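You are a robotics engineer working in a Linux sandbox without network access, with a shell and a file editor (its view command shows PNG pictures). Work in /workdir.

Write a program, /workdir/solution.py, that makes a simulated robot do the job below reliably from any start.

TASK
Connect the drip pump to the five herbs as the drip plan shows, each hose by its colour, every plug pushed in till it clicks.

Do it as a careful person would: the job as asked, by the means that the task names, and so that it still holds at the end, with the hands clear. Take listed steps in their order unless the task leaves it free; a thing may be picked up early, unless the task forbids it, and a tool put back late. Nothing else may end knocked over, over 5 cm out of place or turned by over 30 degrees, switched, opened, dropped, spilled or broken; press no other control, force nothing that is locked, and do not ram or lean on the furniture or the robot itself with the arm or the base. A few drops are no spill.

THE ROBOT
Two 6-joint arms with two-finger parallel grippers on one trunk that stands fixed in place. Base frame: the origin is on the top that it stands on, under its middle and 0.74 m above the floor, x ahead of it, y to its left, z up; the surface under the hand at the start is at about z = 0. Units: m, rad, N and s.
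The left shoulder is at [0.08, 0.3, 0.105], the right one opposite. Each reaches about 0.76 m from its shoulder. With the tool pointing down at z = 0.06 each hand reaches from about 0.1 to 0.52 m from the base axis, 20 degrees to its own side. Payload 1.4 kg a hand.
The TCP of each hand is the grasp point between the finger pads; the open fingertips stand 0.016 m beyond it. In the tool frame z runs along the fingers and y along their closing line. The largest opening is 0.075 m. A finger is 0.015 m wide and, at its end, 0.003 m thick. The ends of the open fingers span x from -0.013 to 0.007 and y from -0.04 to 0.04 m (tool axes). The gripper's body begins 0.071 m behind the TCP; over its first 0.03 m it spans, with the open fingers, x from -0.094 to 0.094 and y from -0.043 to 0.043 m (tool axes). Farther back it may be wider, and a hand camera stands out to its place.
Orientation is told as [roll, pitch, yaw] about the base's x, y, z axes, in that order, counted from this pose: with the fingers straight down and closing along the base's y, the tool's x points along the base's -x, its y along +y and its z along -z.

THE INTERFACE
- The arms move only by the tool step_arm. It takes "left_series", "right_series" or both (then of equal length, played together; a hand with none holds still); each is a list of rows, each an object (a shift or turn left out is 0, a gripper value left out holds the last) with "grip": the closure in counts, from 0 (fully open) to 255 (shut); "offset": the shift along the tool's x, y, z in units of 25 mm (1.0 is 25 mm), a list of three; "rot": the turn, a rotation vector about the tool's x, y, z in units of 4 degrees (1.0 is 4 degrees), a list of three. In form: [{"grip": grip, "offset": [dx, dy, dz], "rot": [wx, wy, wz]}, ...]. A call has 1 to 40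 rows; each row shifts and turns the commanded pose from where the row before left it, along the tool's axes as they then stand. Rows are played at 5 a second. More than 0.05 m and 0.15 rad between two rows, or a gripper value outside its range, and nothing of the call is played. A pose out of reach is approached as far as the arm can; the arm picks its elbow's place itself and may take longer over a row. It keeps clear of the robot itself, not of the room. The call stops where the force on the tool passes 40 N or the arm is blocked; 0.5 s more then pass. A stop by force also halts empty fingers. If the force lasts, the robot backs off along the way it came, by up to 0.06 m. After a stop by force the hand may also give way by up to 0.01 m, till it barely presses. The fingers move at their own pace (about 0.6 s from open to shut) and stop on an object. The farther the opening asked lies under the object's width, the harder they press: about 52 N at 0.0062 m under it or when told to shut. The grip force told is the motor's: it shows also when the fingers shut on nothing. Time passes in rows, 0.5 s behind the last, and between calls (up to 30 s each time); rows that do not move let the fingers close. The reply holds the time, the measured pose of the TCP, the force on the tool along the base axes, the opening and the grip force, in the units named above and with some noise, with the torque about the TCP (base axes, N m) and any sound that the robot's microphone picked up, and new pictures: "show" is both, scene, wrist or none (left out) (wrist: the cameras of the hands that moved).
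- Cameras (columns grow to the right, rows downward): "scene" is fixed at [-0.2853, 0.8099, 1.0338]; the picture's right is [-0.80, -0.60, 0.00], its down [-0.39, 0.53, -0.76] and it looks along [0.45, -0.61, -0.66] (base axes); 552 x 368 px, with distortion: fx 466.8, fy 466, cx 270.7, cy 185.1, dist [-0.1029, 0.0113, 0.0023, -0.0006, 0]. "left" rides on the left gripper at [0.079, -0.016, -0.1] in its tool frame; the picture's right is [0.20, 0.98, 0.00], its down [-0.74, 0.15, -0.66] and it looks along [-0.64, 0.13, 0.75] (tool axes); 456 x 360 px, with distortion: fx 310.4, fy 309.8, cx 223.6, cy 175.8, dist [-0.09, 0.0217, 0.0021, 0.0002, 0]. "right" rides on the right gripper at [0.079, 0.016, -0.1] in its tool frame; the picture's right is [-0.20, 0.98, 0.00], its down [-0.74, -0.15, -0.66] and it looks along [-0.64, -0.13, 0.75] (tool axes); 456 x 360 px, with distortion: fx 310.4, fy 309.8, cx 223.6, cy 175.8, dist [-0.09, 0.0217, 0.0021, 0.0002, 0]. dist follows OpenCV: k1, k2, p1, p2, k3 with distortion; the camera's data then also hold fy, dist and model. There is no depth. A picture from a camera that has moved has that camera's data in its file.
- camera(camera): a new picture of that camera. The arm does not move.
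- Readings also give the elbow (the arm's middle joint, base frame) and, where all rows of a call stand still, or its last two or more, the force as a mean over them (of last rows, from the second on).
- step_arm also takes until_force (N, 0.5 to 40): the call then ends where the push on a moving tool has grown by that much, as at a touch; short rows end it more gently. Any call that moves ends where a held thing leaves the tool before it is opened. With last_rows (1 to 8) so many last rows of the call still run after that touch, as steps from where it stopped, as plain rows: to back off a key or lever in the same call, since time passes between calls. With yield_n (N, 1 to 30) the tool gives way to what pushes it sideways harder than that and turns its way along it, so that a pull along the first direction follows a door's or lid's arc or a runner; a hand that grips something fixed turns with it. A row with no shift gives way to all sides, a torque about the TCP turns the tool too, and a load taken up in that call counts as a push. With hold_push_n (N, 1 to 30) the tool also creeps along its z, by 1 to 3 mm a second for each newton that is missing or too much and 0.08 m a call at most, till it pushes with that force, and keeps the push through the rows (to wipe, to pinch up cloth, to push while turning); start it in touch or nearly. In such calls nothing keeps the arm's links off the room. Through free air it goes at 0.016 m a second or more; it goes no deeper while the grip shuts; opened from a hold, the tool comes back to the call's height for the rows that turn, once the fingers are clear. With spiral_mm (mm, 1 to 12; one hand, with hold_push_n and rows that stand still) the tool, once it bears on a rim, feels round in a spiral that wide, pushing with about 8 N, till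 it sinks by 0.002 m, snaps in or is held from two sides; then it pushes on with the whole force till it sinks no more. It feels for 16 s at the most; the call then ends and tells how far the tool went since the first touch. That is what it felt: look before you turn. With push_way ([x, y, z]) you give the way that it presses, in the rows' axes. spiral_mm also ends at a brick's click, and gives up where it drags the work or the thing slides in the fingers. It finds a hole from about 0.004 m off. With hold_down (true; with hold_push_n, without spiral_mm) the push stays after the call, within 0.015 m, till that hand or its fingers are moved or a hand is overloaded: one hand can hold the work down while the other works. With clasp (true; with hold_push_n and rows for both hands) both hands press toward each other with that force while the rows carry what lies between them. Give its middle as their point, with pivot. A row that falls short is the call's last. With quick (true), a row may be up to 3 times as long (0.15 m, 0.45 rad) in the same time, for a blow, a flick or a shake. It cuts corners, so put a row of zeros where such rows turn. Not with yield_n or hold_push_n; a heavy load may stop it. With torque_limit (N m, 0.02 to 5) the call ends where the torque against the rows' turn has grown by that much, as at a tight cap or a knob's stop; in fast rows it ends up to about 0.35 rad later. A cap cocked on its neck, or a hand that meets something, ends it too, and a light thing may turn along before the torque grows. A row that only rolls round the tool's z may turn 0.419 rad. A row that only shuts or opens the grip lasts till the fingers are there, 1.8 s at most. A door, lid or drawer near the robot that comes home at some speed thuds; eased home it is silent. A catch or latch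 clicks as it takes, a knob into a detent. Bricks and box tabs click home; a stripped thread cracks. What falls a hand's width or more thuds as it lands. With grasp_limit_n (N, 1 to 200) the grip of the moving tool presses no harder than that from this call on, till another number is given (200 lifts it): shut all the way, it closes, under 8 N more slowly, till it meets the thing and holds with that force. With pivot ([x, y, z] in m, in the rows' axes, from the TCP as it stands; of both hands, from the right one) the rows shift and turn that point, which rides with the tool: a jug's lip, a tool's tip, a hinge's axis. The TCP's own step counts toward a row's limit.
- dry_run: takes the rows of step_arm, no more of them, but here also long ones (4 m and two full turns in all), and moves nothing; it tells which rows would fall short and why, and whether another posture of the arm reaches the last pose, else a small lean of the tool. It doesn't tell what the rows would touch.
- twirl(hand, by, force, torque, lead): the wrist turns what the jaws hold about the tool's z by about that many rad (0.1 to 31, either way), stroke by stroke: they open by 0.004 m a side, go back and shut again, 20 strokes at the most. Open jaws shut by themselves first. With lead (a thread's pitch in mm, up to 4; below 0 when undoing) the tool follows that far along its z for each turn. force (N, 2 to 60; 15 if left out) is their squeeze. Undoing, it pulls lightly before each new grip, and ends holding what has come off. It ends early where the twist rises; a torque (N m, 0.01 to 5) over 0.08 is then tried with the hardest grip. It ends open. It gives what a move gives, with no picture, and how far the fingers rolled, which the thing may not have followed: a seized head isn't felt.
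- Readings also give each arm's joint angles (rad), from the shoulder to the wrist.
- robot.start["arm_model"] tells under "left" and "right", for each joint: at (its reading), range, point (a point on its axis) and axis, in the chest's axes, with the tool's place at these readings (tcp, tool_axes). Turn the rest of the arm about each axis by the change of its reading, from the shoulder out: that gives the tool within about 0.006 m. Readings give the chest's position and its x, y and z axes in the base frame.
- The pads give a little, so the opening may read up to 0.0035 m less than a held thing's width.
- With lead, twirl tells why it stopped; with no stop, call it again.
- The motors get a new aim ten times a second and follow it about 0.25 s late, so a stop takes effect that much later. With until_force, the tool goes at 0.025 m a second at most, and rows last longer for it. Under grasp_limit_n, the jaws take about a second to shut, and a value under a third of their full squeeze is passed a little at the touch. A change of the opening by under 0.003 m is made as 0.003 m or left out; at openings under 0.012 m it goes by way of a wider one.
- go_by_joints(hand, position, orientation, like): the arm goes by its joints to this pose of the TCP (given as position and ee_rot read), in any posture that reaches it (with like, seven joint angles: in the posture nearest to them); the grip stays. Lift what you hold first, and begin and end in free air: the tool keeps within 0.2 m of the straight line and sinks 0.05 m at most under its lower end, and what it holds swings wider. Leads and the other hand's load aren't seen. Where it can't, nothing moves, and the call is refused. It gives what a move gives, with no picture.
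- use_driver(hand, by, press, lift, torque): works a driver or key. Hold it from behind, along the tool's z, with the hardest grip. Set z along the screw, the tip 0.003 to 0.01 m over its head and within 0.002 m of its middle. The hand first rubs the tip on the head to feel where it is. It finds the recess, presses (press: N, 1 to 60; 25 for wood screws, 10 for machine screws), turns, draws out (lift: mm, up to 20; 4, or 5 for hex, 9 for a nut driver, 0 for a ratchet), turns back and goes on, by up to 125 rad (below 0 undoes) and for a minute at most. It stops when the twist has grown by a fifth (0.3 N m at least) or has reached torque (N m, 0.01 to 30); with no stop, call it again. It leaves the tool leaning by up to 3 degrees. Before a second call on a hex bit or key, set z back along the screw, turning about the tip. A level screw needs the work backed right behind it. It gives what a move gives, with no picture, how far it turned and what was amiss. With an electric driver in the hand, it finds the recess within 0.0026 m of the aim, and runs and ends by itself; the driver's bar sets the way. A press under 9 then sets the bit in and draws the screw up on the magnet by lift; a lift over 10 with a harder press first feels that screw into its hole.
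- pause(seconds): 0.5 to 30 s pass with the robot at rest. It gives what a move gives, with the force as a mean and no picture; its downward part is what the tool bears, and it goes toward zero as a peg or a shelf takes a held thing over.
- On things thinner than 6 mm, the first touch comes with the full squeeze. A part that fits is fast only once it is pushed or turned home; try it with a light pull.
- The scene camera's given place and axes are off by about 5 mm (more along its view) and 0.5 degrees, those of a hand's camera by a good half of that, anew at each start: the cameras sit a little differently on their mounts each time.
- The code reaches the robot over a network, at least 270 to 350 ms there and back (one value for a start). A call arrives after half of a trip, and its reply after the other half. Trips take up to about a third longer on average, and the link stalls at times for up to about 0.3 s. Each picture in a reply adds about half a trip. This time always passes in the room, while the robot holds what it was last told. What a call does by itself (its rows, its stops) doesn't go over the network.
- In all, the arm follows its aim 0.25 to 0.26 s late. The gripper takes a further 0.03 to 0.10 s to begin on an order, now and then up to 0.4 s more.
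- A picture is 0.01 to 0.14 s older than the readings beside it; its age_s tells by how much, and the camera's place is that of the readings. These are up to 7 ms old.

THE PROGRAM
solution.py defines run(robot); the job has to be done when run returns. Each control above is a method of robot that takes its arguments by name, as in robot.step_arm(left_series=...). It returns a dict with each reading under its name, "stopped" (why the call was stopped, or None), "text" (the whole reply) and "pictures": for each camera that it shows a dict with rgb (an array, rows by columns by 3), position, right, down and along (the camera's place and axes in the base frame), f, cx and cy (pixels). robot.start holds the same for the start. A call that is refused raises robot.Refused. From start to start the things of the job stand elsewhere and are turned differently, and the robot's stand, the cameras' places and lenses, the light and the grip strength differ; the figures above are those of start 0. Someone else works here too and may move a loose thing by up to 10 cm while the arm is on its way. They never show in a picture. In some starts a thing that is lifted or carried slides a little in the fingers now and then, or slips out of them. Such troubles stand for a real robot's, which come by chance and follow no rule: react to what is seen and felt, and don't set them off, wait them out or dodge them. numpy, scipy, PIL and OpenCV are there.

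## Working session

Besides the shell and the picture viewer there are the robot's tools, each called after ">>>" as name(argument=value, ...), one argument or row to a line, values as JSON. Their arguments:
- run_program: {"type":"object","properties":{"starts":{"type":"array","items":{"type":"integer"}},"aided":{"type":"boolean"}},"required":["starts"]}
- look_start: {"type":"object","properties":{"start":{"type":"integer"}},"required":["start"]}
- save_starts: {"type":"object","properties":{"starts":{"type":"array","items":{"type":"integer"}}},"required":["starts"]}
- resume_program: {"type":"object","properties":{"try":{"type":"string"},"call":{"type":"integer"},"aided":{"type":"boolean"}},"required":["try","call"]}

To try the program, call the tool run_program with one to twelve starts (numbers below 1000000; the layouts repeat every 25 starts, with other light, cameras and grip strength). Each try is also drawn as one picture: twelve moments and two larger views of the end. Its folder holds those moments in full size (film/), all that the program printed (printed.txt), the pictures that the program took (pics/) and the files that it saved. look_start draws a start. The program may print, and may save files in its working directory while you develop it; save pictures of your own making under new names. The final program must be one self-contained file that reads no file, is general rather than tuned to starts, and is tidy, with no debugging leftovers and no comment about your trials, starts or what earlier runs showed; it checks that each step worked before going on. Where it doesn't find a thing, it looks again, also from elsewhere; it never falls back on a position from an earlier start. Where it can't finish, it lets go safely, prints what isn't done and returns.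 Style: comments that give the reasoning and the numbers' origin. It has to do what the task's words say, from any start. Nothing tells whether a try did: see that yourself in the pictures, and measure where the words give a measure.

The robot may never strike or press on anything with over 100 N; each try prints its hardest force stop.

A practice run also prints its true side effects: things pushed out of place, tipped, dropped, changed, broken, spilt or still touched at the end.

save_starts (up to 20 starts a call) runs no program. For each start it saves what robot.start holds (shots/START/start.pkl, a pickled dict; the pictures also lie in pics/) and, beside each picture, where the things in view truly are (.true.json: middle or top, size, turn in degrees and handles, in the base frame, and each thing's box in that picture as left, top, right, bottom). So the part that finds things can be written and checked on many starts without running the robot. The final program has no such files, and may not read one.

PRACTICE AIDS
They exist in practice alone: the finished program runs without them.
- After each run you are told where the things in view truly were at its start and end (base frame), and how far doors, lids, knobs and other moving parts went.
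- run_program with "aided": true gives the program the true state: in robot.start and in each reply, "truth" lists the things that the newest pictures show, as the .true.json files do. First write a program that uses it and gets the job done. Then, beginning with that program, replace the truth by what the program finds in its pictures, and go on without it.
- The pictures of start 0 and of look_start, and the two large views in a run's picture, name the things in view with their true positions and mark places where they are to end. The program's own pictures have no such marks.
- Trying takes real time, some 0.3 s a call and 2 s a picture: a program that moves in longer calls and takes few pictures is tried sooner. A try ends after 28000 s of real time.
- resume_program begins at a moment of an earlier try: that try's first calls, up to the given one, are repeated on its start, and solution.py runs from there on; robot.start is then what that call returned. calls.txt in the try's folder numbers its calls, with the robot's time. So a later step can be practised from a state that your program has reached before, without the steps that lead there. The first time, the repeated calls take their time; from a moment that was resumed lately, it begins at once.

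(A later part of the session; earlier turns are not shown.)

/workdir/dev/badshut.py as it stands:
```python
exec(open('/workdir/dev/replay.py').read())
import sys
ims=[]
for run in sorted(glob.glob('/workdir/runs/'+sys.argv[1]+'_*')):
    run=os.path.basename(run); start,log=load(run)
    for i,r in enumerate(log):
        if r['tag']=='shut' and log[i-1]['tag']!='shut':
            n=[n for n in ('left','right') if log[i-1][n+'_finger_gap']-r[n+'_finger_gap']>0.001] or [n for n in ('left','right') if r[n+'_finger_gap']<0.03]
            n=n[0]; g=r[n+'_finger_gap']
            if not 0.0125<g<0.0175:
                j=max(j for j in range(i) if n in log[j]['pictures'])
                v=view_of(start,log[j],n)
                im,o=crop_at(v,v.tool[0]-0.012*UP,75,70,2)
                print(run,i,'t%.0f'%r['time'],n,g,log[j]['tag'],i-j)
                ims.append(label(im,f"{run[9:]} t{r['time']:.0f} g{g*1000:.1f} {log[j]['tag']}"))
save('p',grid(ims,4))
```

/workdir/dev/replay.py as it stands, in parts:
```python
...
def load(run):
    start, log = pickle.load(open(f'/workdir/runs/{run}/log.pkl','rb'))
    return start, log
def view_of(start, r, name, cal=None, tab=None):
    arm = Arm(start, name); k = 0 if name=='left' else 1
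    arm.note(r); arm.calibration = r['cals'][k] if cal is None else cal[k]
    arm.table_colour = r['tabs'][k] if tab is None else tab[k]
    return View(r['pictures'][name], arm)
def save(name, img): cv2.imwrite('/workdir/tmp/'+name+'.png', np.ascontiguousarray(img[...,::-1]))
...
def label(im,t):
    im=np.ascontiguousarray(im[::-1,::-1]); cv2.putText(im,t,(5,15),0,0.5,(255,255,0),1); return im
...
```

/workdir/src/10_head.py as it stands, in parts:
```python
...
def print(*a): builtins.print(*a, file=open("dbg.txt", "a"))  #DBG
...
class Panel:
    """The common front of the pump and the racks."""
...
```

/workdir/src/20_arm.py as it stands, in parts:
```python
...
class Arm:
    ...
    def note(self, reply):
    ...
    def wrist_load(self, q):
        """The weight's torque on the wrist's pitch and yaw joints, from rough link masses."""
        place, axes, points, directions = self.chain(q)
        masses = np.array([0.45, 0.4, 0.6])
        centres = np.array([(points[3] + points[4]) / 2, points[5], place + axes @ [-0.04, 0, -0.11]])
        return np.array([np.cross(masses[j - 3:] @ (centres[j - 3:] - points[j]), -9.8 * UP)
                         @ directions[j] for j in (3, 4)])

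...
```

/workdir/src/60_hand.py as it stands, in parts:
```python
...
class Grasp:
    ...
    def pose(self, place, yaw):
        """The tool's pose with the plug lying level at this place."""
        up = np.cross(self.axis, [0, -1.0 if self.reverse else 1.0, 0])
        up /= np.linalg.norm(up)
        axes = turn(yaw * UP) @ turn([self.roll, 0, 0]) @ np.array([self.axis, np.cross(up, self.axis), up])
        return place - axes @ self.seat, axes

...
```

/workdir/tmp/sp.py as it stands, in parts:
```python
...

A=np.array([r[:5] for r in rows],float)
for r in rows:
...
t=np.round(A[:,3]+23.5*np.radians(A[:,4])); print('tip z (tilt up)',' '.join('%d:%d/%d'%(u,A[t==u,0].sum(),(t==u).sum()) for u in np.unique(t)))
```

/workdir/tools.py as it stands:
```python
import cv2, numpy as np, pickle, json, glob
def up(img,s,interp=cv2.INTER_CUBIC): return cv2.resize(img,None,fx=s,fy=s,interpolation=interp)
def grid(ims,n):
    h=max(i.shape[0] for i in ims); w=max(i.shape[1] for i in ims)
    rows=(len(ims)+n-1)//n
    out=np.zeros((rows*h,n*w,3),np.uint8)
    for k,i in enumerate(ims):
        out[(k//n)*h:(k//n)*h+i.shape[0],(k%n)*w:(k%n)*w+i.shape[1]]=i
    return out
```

View /workdir/tmp/p.png

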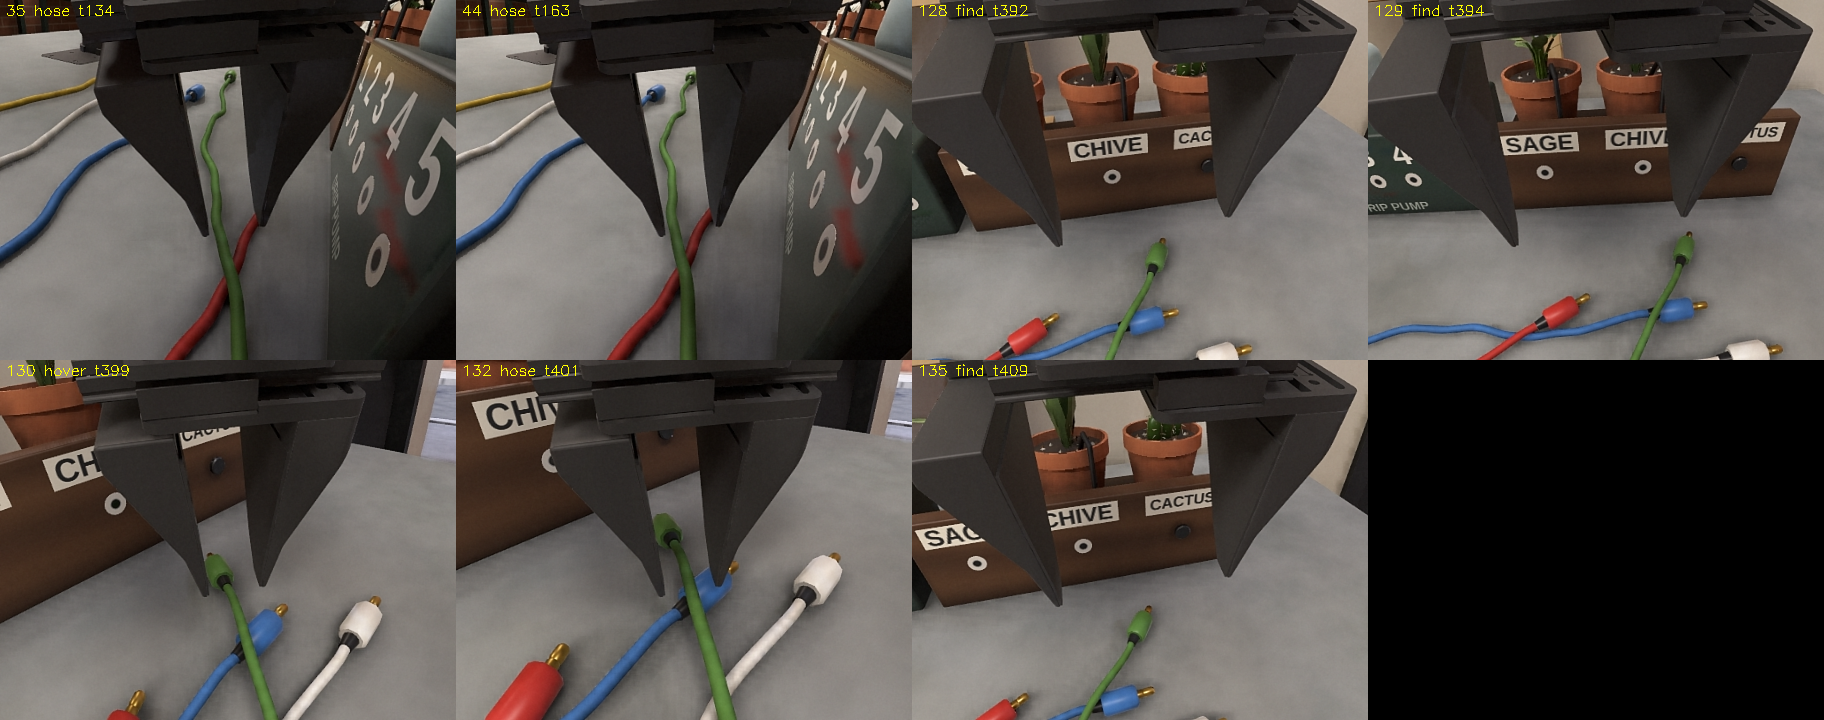

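```bash
cd /workdir && cat > tmp/lat.py <<'EOF'
import sys
src=open('/workdir/tmp/sp.py').read()
exec(src[:src.index("A=np.array")])
from collections import defaultdict
D=defaultdict(list)
for r in rows:
    if abs(r[2])<6: D[(r[7],int(r[6]))].append(r[2])
for k in sorted(D): print(k,'n',len(D[k]),'mean %.1f sd %.1f'%(np.mean(D[k]),np.std(D[k])))
# what the program believed at 'before', and the state one call earlier
X=[];cache={}
for r in rows:
    if abs(r[2])>6: continue
    if r[8] not in cache: cache={r[8]:load(r[8])}
    start,log=cache[r[8]]; i=r[9]; name='left' if r[7]=='l' else 'right'; k=int(r[7]=='r')
    j=max(j for j in range(i) if log[j]['tag']=='low' and name in log[j]['pictures'])
    v=view_of(start,log[j],name); P=Panel(*log[j]['panel'])
    arm=v.arm; load_=arm.wrist_load(arm.q); low=arm.pose[0].copy()
    def ty(rr):
        c=[t for t in rr['truth'] if t['name'].endswith('plug') and 0.025<t['centre'][2]<0.065 and 0.36<t['centre'][0]<0.409]
        return min(c,key=lambda t:np.linalg.norm(t['centre']-low))['centre'][1] if c else np.nan
    arm.note(log[i-1]); bef=arm.pose[0]
    X.append((r[2],arm.side,load_[1],arm.q[5],(ty(log[i-1])-ty(log[j])-(bef[1]-low[1]))*1000,r[1]))
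X=np.array(X); X=X[~np.isnan(X).any(1)]
print('n',len(X),'sd',X[:,0].std(),'unobserved y motion low->before: mean*side %.2f sd %.2f'%((X[:,4]*X[:,1]).mean(),X[:,4].std()))
for nm,c in (('side',X[:,1]),('load*side',X[:,2]*X[:,1]),('load',X[:,2]),('q6',X[:,3]),('unobs',X[:,4]),('gap*side',X[:,5]*X[:,1])): print(nm,'corr %.2f slope %.2f'%(np.corrcoef(c,X[:,0])[0,1],np.polyfit(c,X[:,0],1)[0]))
EOF
python tmp/lat.py 026,023; sed -i 's/if r\[.tag.\]==.shut. and log\[i-1\]\[.tag.\]!=.shut.:/if r["tag"]=="shut" and log[i-1]["tag"]=="down":/; s/j=max(j for j in range(i) if n in log\[j\]\[.pictures.\])/j=max(j for j in range(i) if n in log[j]["pictures"])\n                if log[j]["tabs"][n=="right"] is None or g>0.018: continue/' dev/badshut.py; python dev/badshut.py 026
```

```text
026_start1 80 no truth
026_start5 177 no truth
('l', 0) n 19 mean -0.5 sd 0.8
('l', 1) n 1 mean -1.1 sd 0.0
('l', 2) n 18 mean -0.5 sd 1.0
('l', 3) n 23 mean 0.1 sd 1.3
('l', 4) n 1 mean -2.0 sd 0.0
('l', 5) n 25 mean -1.7 sd 1.0
('l', 6) n 23 mean -1.2 sd 1.0
('l', 7) n 24 mean -0.2 sd 1.4
('l', 8) n 5 mean -1.6 sd 1.1
('r', 0) n 3 mean 0.5 sd 1.0
('r', 1) n 24 mean 1.1 sd 1.2
('r', 2) n 2 mean 1.1 sd 1.1
('r', 3) n 3 mean 0.6 sd 0.6
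('r', 4) n 20 mean 1.1 sd 1.0
('r', 7) n 6 mean 0.9 sd 0.9
('r', 8) n 18 mean 0.6 sd 1.1
('r', 9) n 25 mean 1.3 sd 0.8
n 240 sd 1.4768062779969153 unobserved y motion low->before: mean*side -0.19 sd 1.17
side corr -0.59 slope -0.88
load*side corr 0.33 slope 3.20
load corr -0.26 slope -3.97
q6 corr 0.23 slope 0.94
unobs corr 0.67 slope 0.85
gap*side corr 0.61 slope 0.11
026_start10 116 t329 right 0.0052 near 2
026_start13 247 t692 left 0.0 near 2
026_start16 259 t655 left 0.0074 near 3
026_start4 657 t2055 right 0.0046 near 2
```

```bash
cd /workdir && grep -h -B14 "dropped out" runs/026_*/dbg.txt | grep -vE "settle|ring|expect|rock" | cut -c1-130; echo; grep -h "out lag" runs/026_*/dbg.txt | awk '{print $3,$4,$5,$6,$7,$8,$9,$10,$11,$12,$13}' | tr -d '[]' | awk '{m=0; for(i=1;i<=7;i++){v=$i<0?-$i:$i; if($i=="tip")break; if(v>m)m=v}; printf "%.2f ",m}'; echo; grep -h -A1 -B2 "F 2 " runs/026_*/dbg.txt | grep -B1 "regrasp miss" | grep "F 2 " | cut -c1-60
```

```text
     F 4  tip [9.1 4.8 0.9] twist [ 1.4  0.8 -0.3] F [ 2. -6.  2.]  [-0.6 -0.3  0.1]
     F 10  tip [10.3  6.5 -0.1] twist [-0.4 -0.2 -0. ] F [-12.   1.  -2.]  [-0.4 -0.2  0.1]
     F 16  tip [10.1  7.2 -0.8] twist [-0.6  0.6 -0.1] F [-20.   8.  -5.]  [-0.1 -0.5  0.1]
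     F 21  tip [10.1  7.9 -1.6] twist [-0.2  0.8 -0.2] F [-25.   9.  -5.]  [ 0.1 -0.8  0.4]
     F 2  tip [9.7 5.2 0.2] twist [ 0.1 -0.5  0. ] F [-6.  8. -2.]  [ 0.2 -0.5  0.5]
   regrasp miss [ 0.  -0.7 -1.2]
   gap 0.0
Trying again: the fingers did not close on the white plug alone.
  check 3 white [406. -88.  50.] yaw -0 pitch 0.2 q 0.42 out 4.0 share 0.13 ERR [ 80. 113.  41.] pitch 2.2
  check 3 white [406. -85.  50.] yaw -0 pitch -0.2 q 0.29 out 4.2 share 0.11 ERR [ 80. 116.  41.] pitch 1.8
Trying again: the white plug has dropped out of its socket.
--
     F 10  tip [  6.2 -10.9 -10.2] twist [ 0.6  0.3 -0. ] F [-5.  8.  3.]  [ 0.4 -0.6 -0.1]
     F 16  tip [  7.  -11.9 -11.4] twist [ 0.8  0.6 -0.1] F [-20.  -9.  -4.]  [ 0.1 -0.8 -0. ]
     F 21  tip [  7.1 -12.2 -14.2] twist [ 1.   0.8 -0.2] F [-25. -11.  -4.]  [-0.7 -1.3  0.1]
     F 2  tip [  6.1 -11.2 -15.6] twist [-0.2 -1.1  0.3] F [0. 6. 2.]  [-0.7 -0.8  0.1]
   regrasp miss [-0.3  0.6  1.9]
   gap 0.0
Trying again: the fingers did not close on the yellow plug alone.
  check 1 yellow [399. 144.  50.] yaw 0 pitch 0.5 q 0.17 out 4.5 share 0.00 ERR [ 107. -136.   41.] pitch 7.5
  check 1 yellow [399. 144.  50.] yaw 1 pitch 0.7 q 0.30 out 4.6 share 0.00 ERR [ 107. -136.   41.] pitch 7.7
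Trying again: the yellow plug has dropped out of its socket.

0.01 0.01 0.01 0.01 0.01 0.01 0.05 0.02 0.01 0.02 0.00 0.01 0.02 0.01 0.01 0.01 0.01 0.02 0.01 0.01 0.01 0.01 0.02 0.02 0.02 
     F 2  tip [9.7 5.2 0.2] twist [ 0.1 -0.5  0. ] F [-6.  8
```

```bash
cd /workdir && python - <<'EOF'
exec(open('/workdir/dev/replay.py').read())
start,log=load('026_start4')
ims=[]
for i,r in enumerate(log):
    if 515<r['time']<560 or 722<r['time']<740 or 1960<r['time']<2030:
        for name,p in r['pictures'].items():
            if name!='scene': ims.append(label(p['rgb'],f"{i} {r['tag']} t{r['time']:.0f} {name[0]}"))
print(len(ims)); save('p',grid(ims[:4]+ims[-14:-2],4))
for r in log[::25]:
    if 440<r['time']<900: print(round(r['time']),[t['centre'] for t in r.get('truth',[]) if t['name']=='green plug'])
EOF
```

```text
18
443 [[0.277, -0.323, 0.008]]
503 [[0.418, -0.33, 0.051]]
584 [[0.286, 0.051, 0.008], [0.418, -0.33, 0.05]]
674 [[0.418, -0.33, 0.05]]
780 [[0.286, 0.052, 0.008], [0.418, -0.33, 0.05]]
869 [[0.287, 0.052, 0.008], [0.418, -0.33, 0.05]]
```

View /workdir/tmp/p.png

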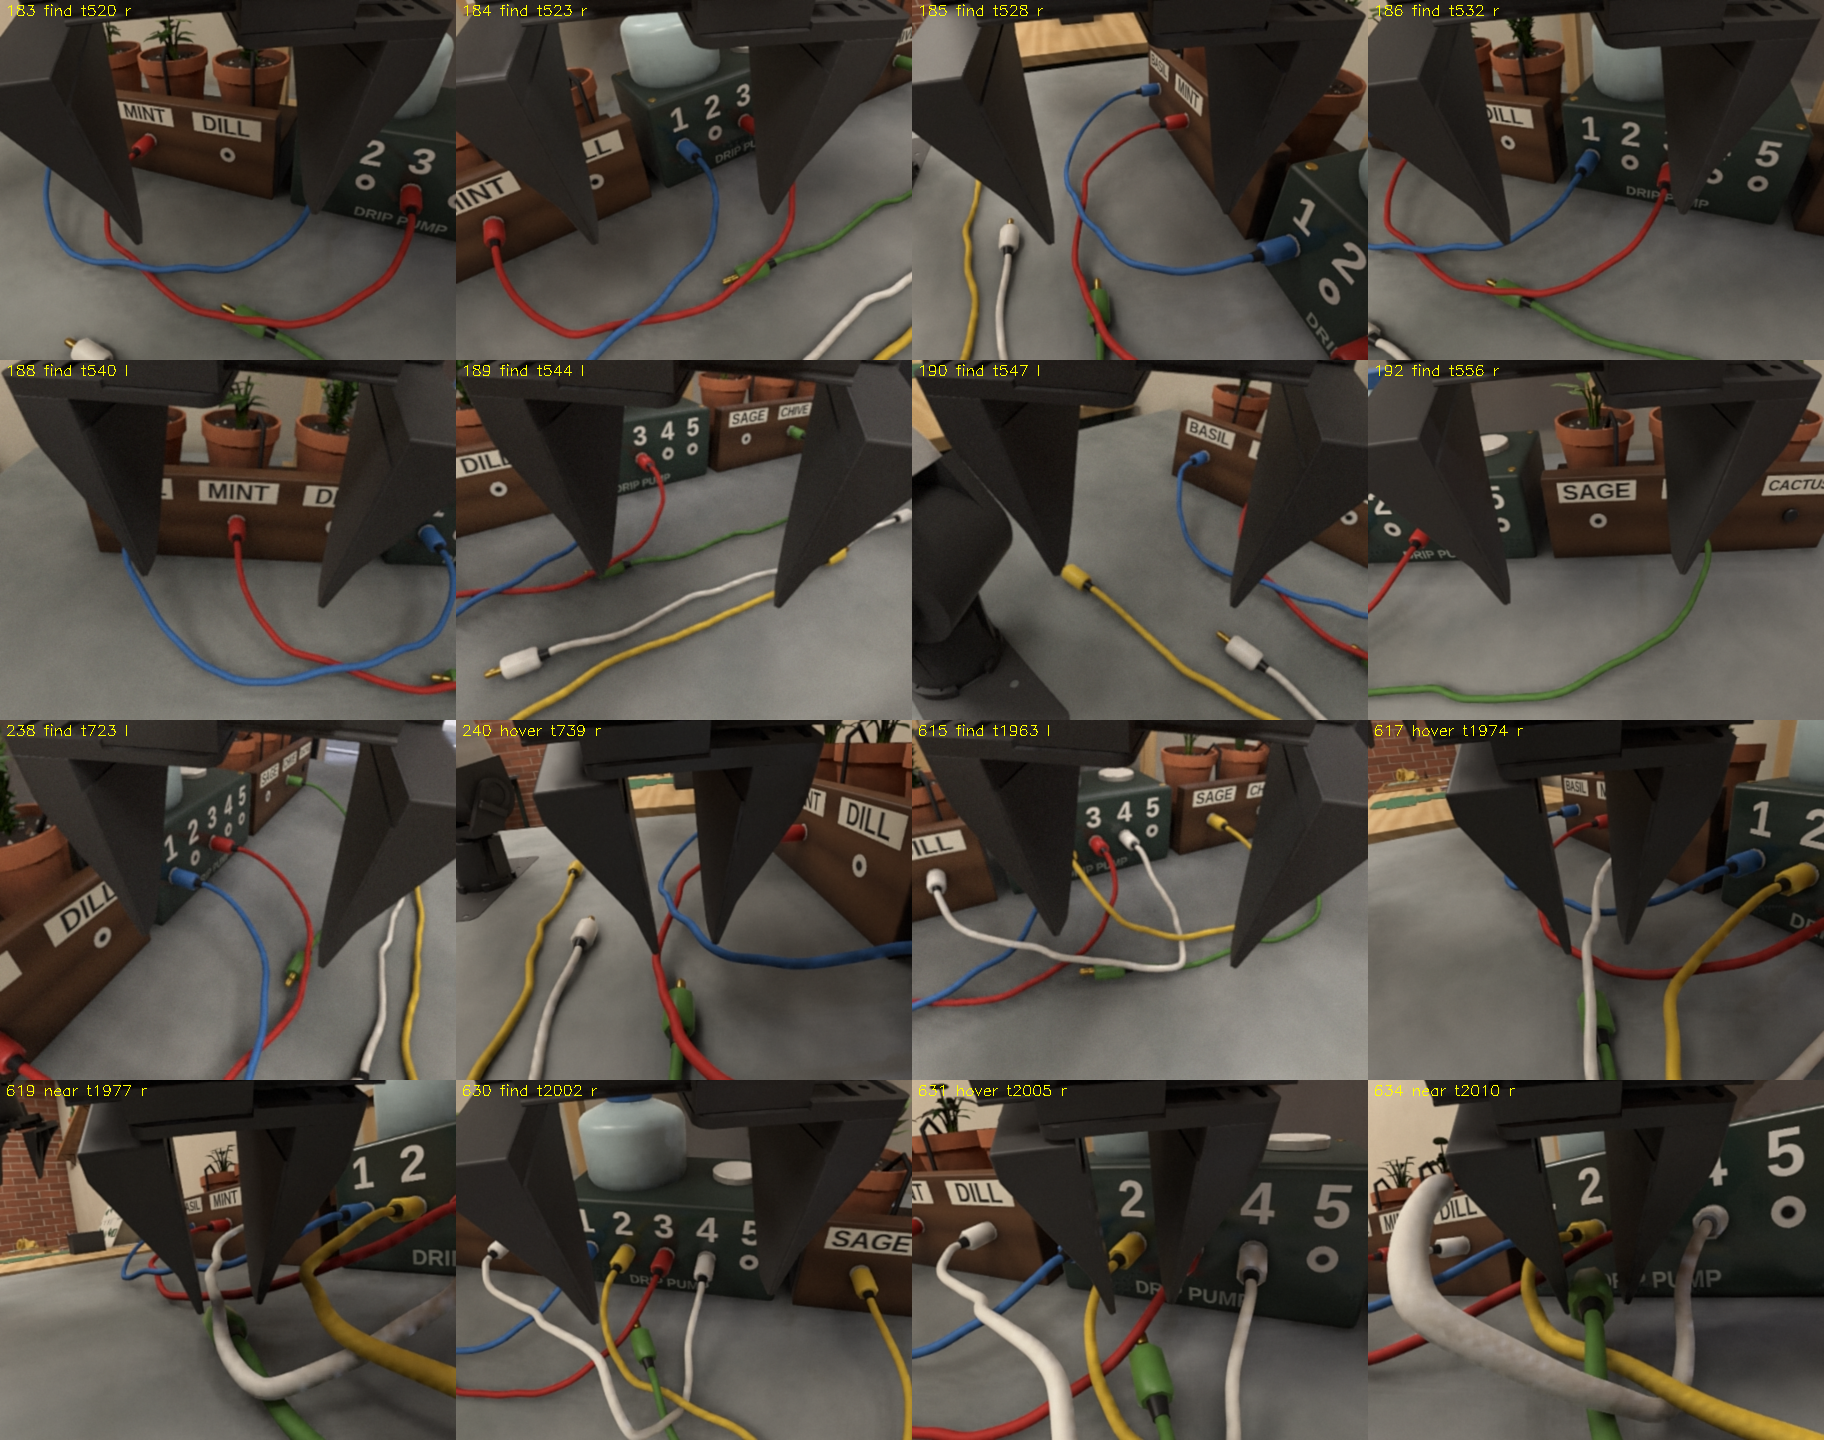

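```bash
cd /workdir && ls src && wc -l src/*
```

```text
10_head.py
20_arm.py
30_vision.py
35_plan.py
40_calib.py
50_motion.py
60_hand.py
80_job.py
  103 src/10_head.py
  135 src/20_arm.py
  386 src/30_vision.py
   47 src/35_plan.py
  107 src/40_calib.py
  203 src/50_motion.py
  359 src/60_hand.py
  428 src/80_job.py
 1768 total
```

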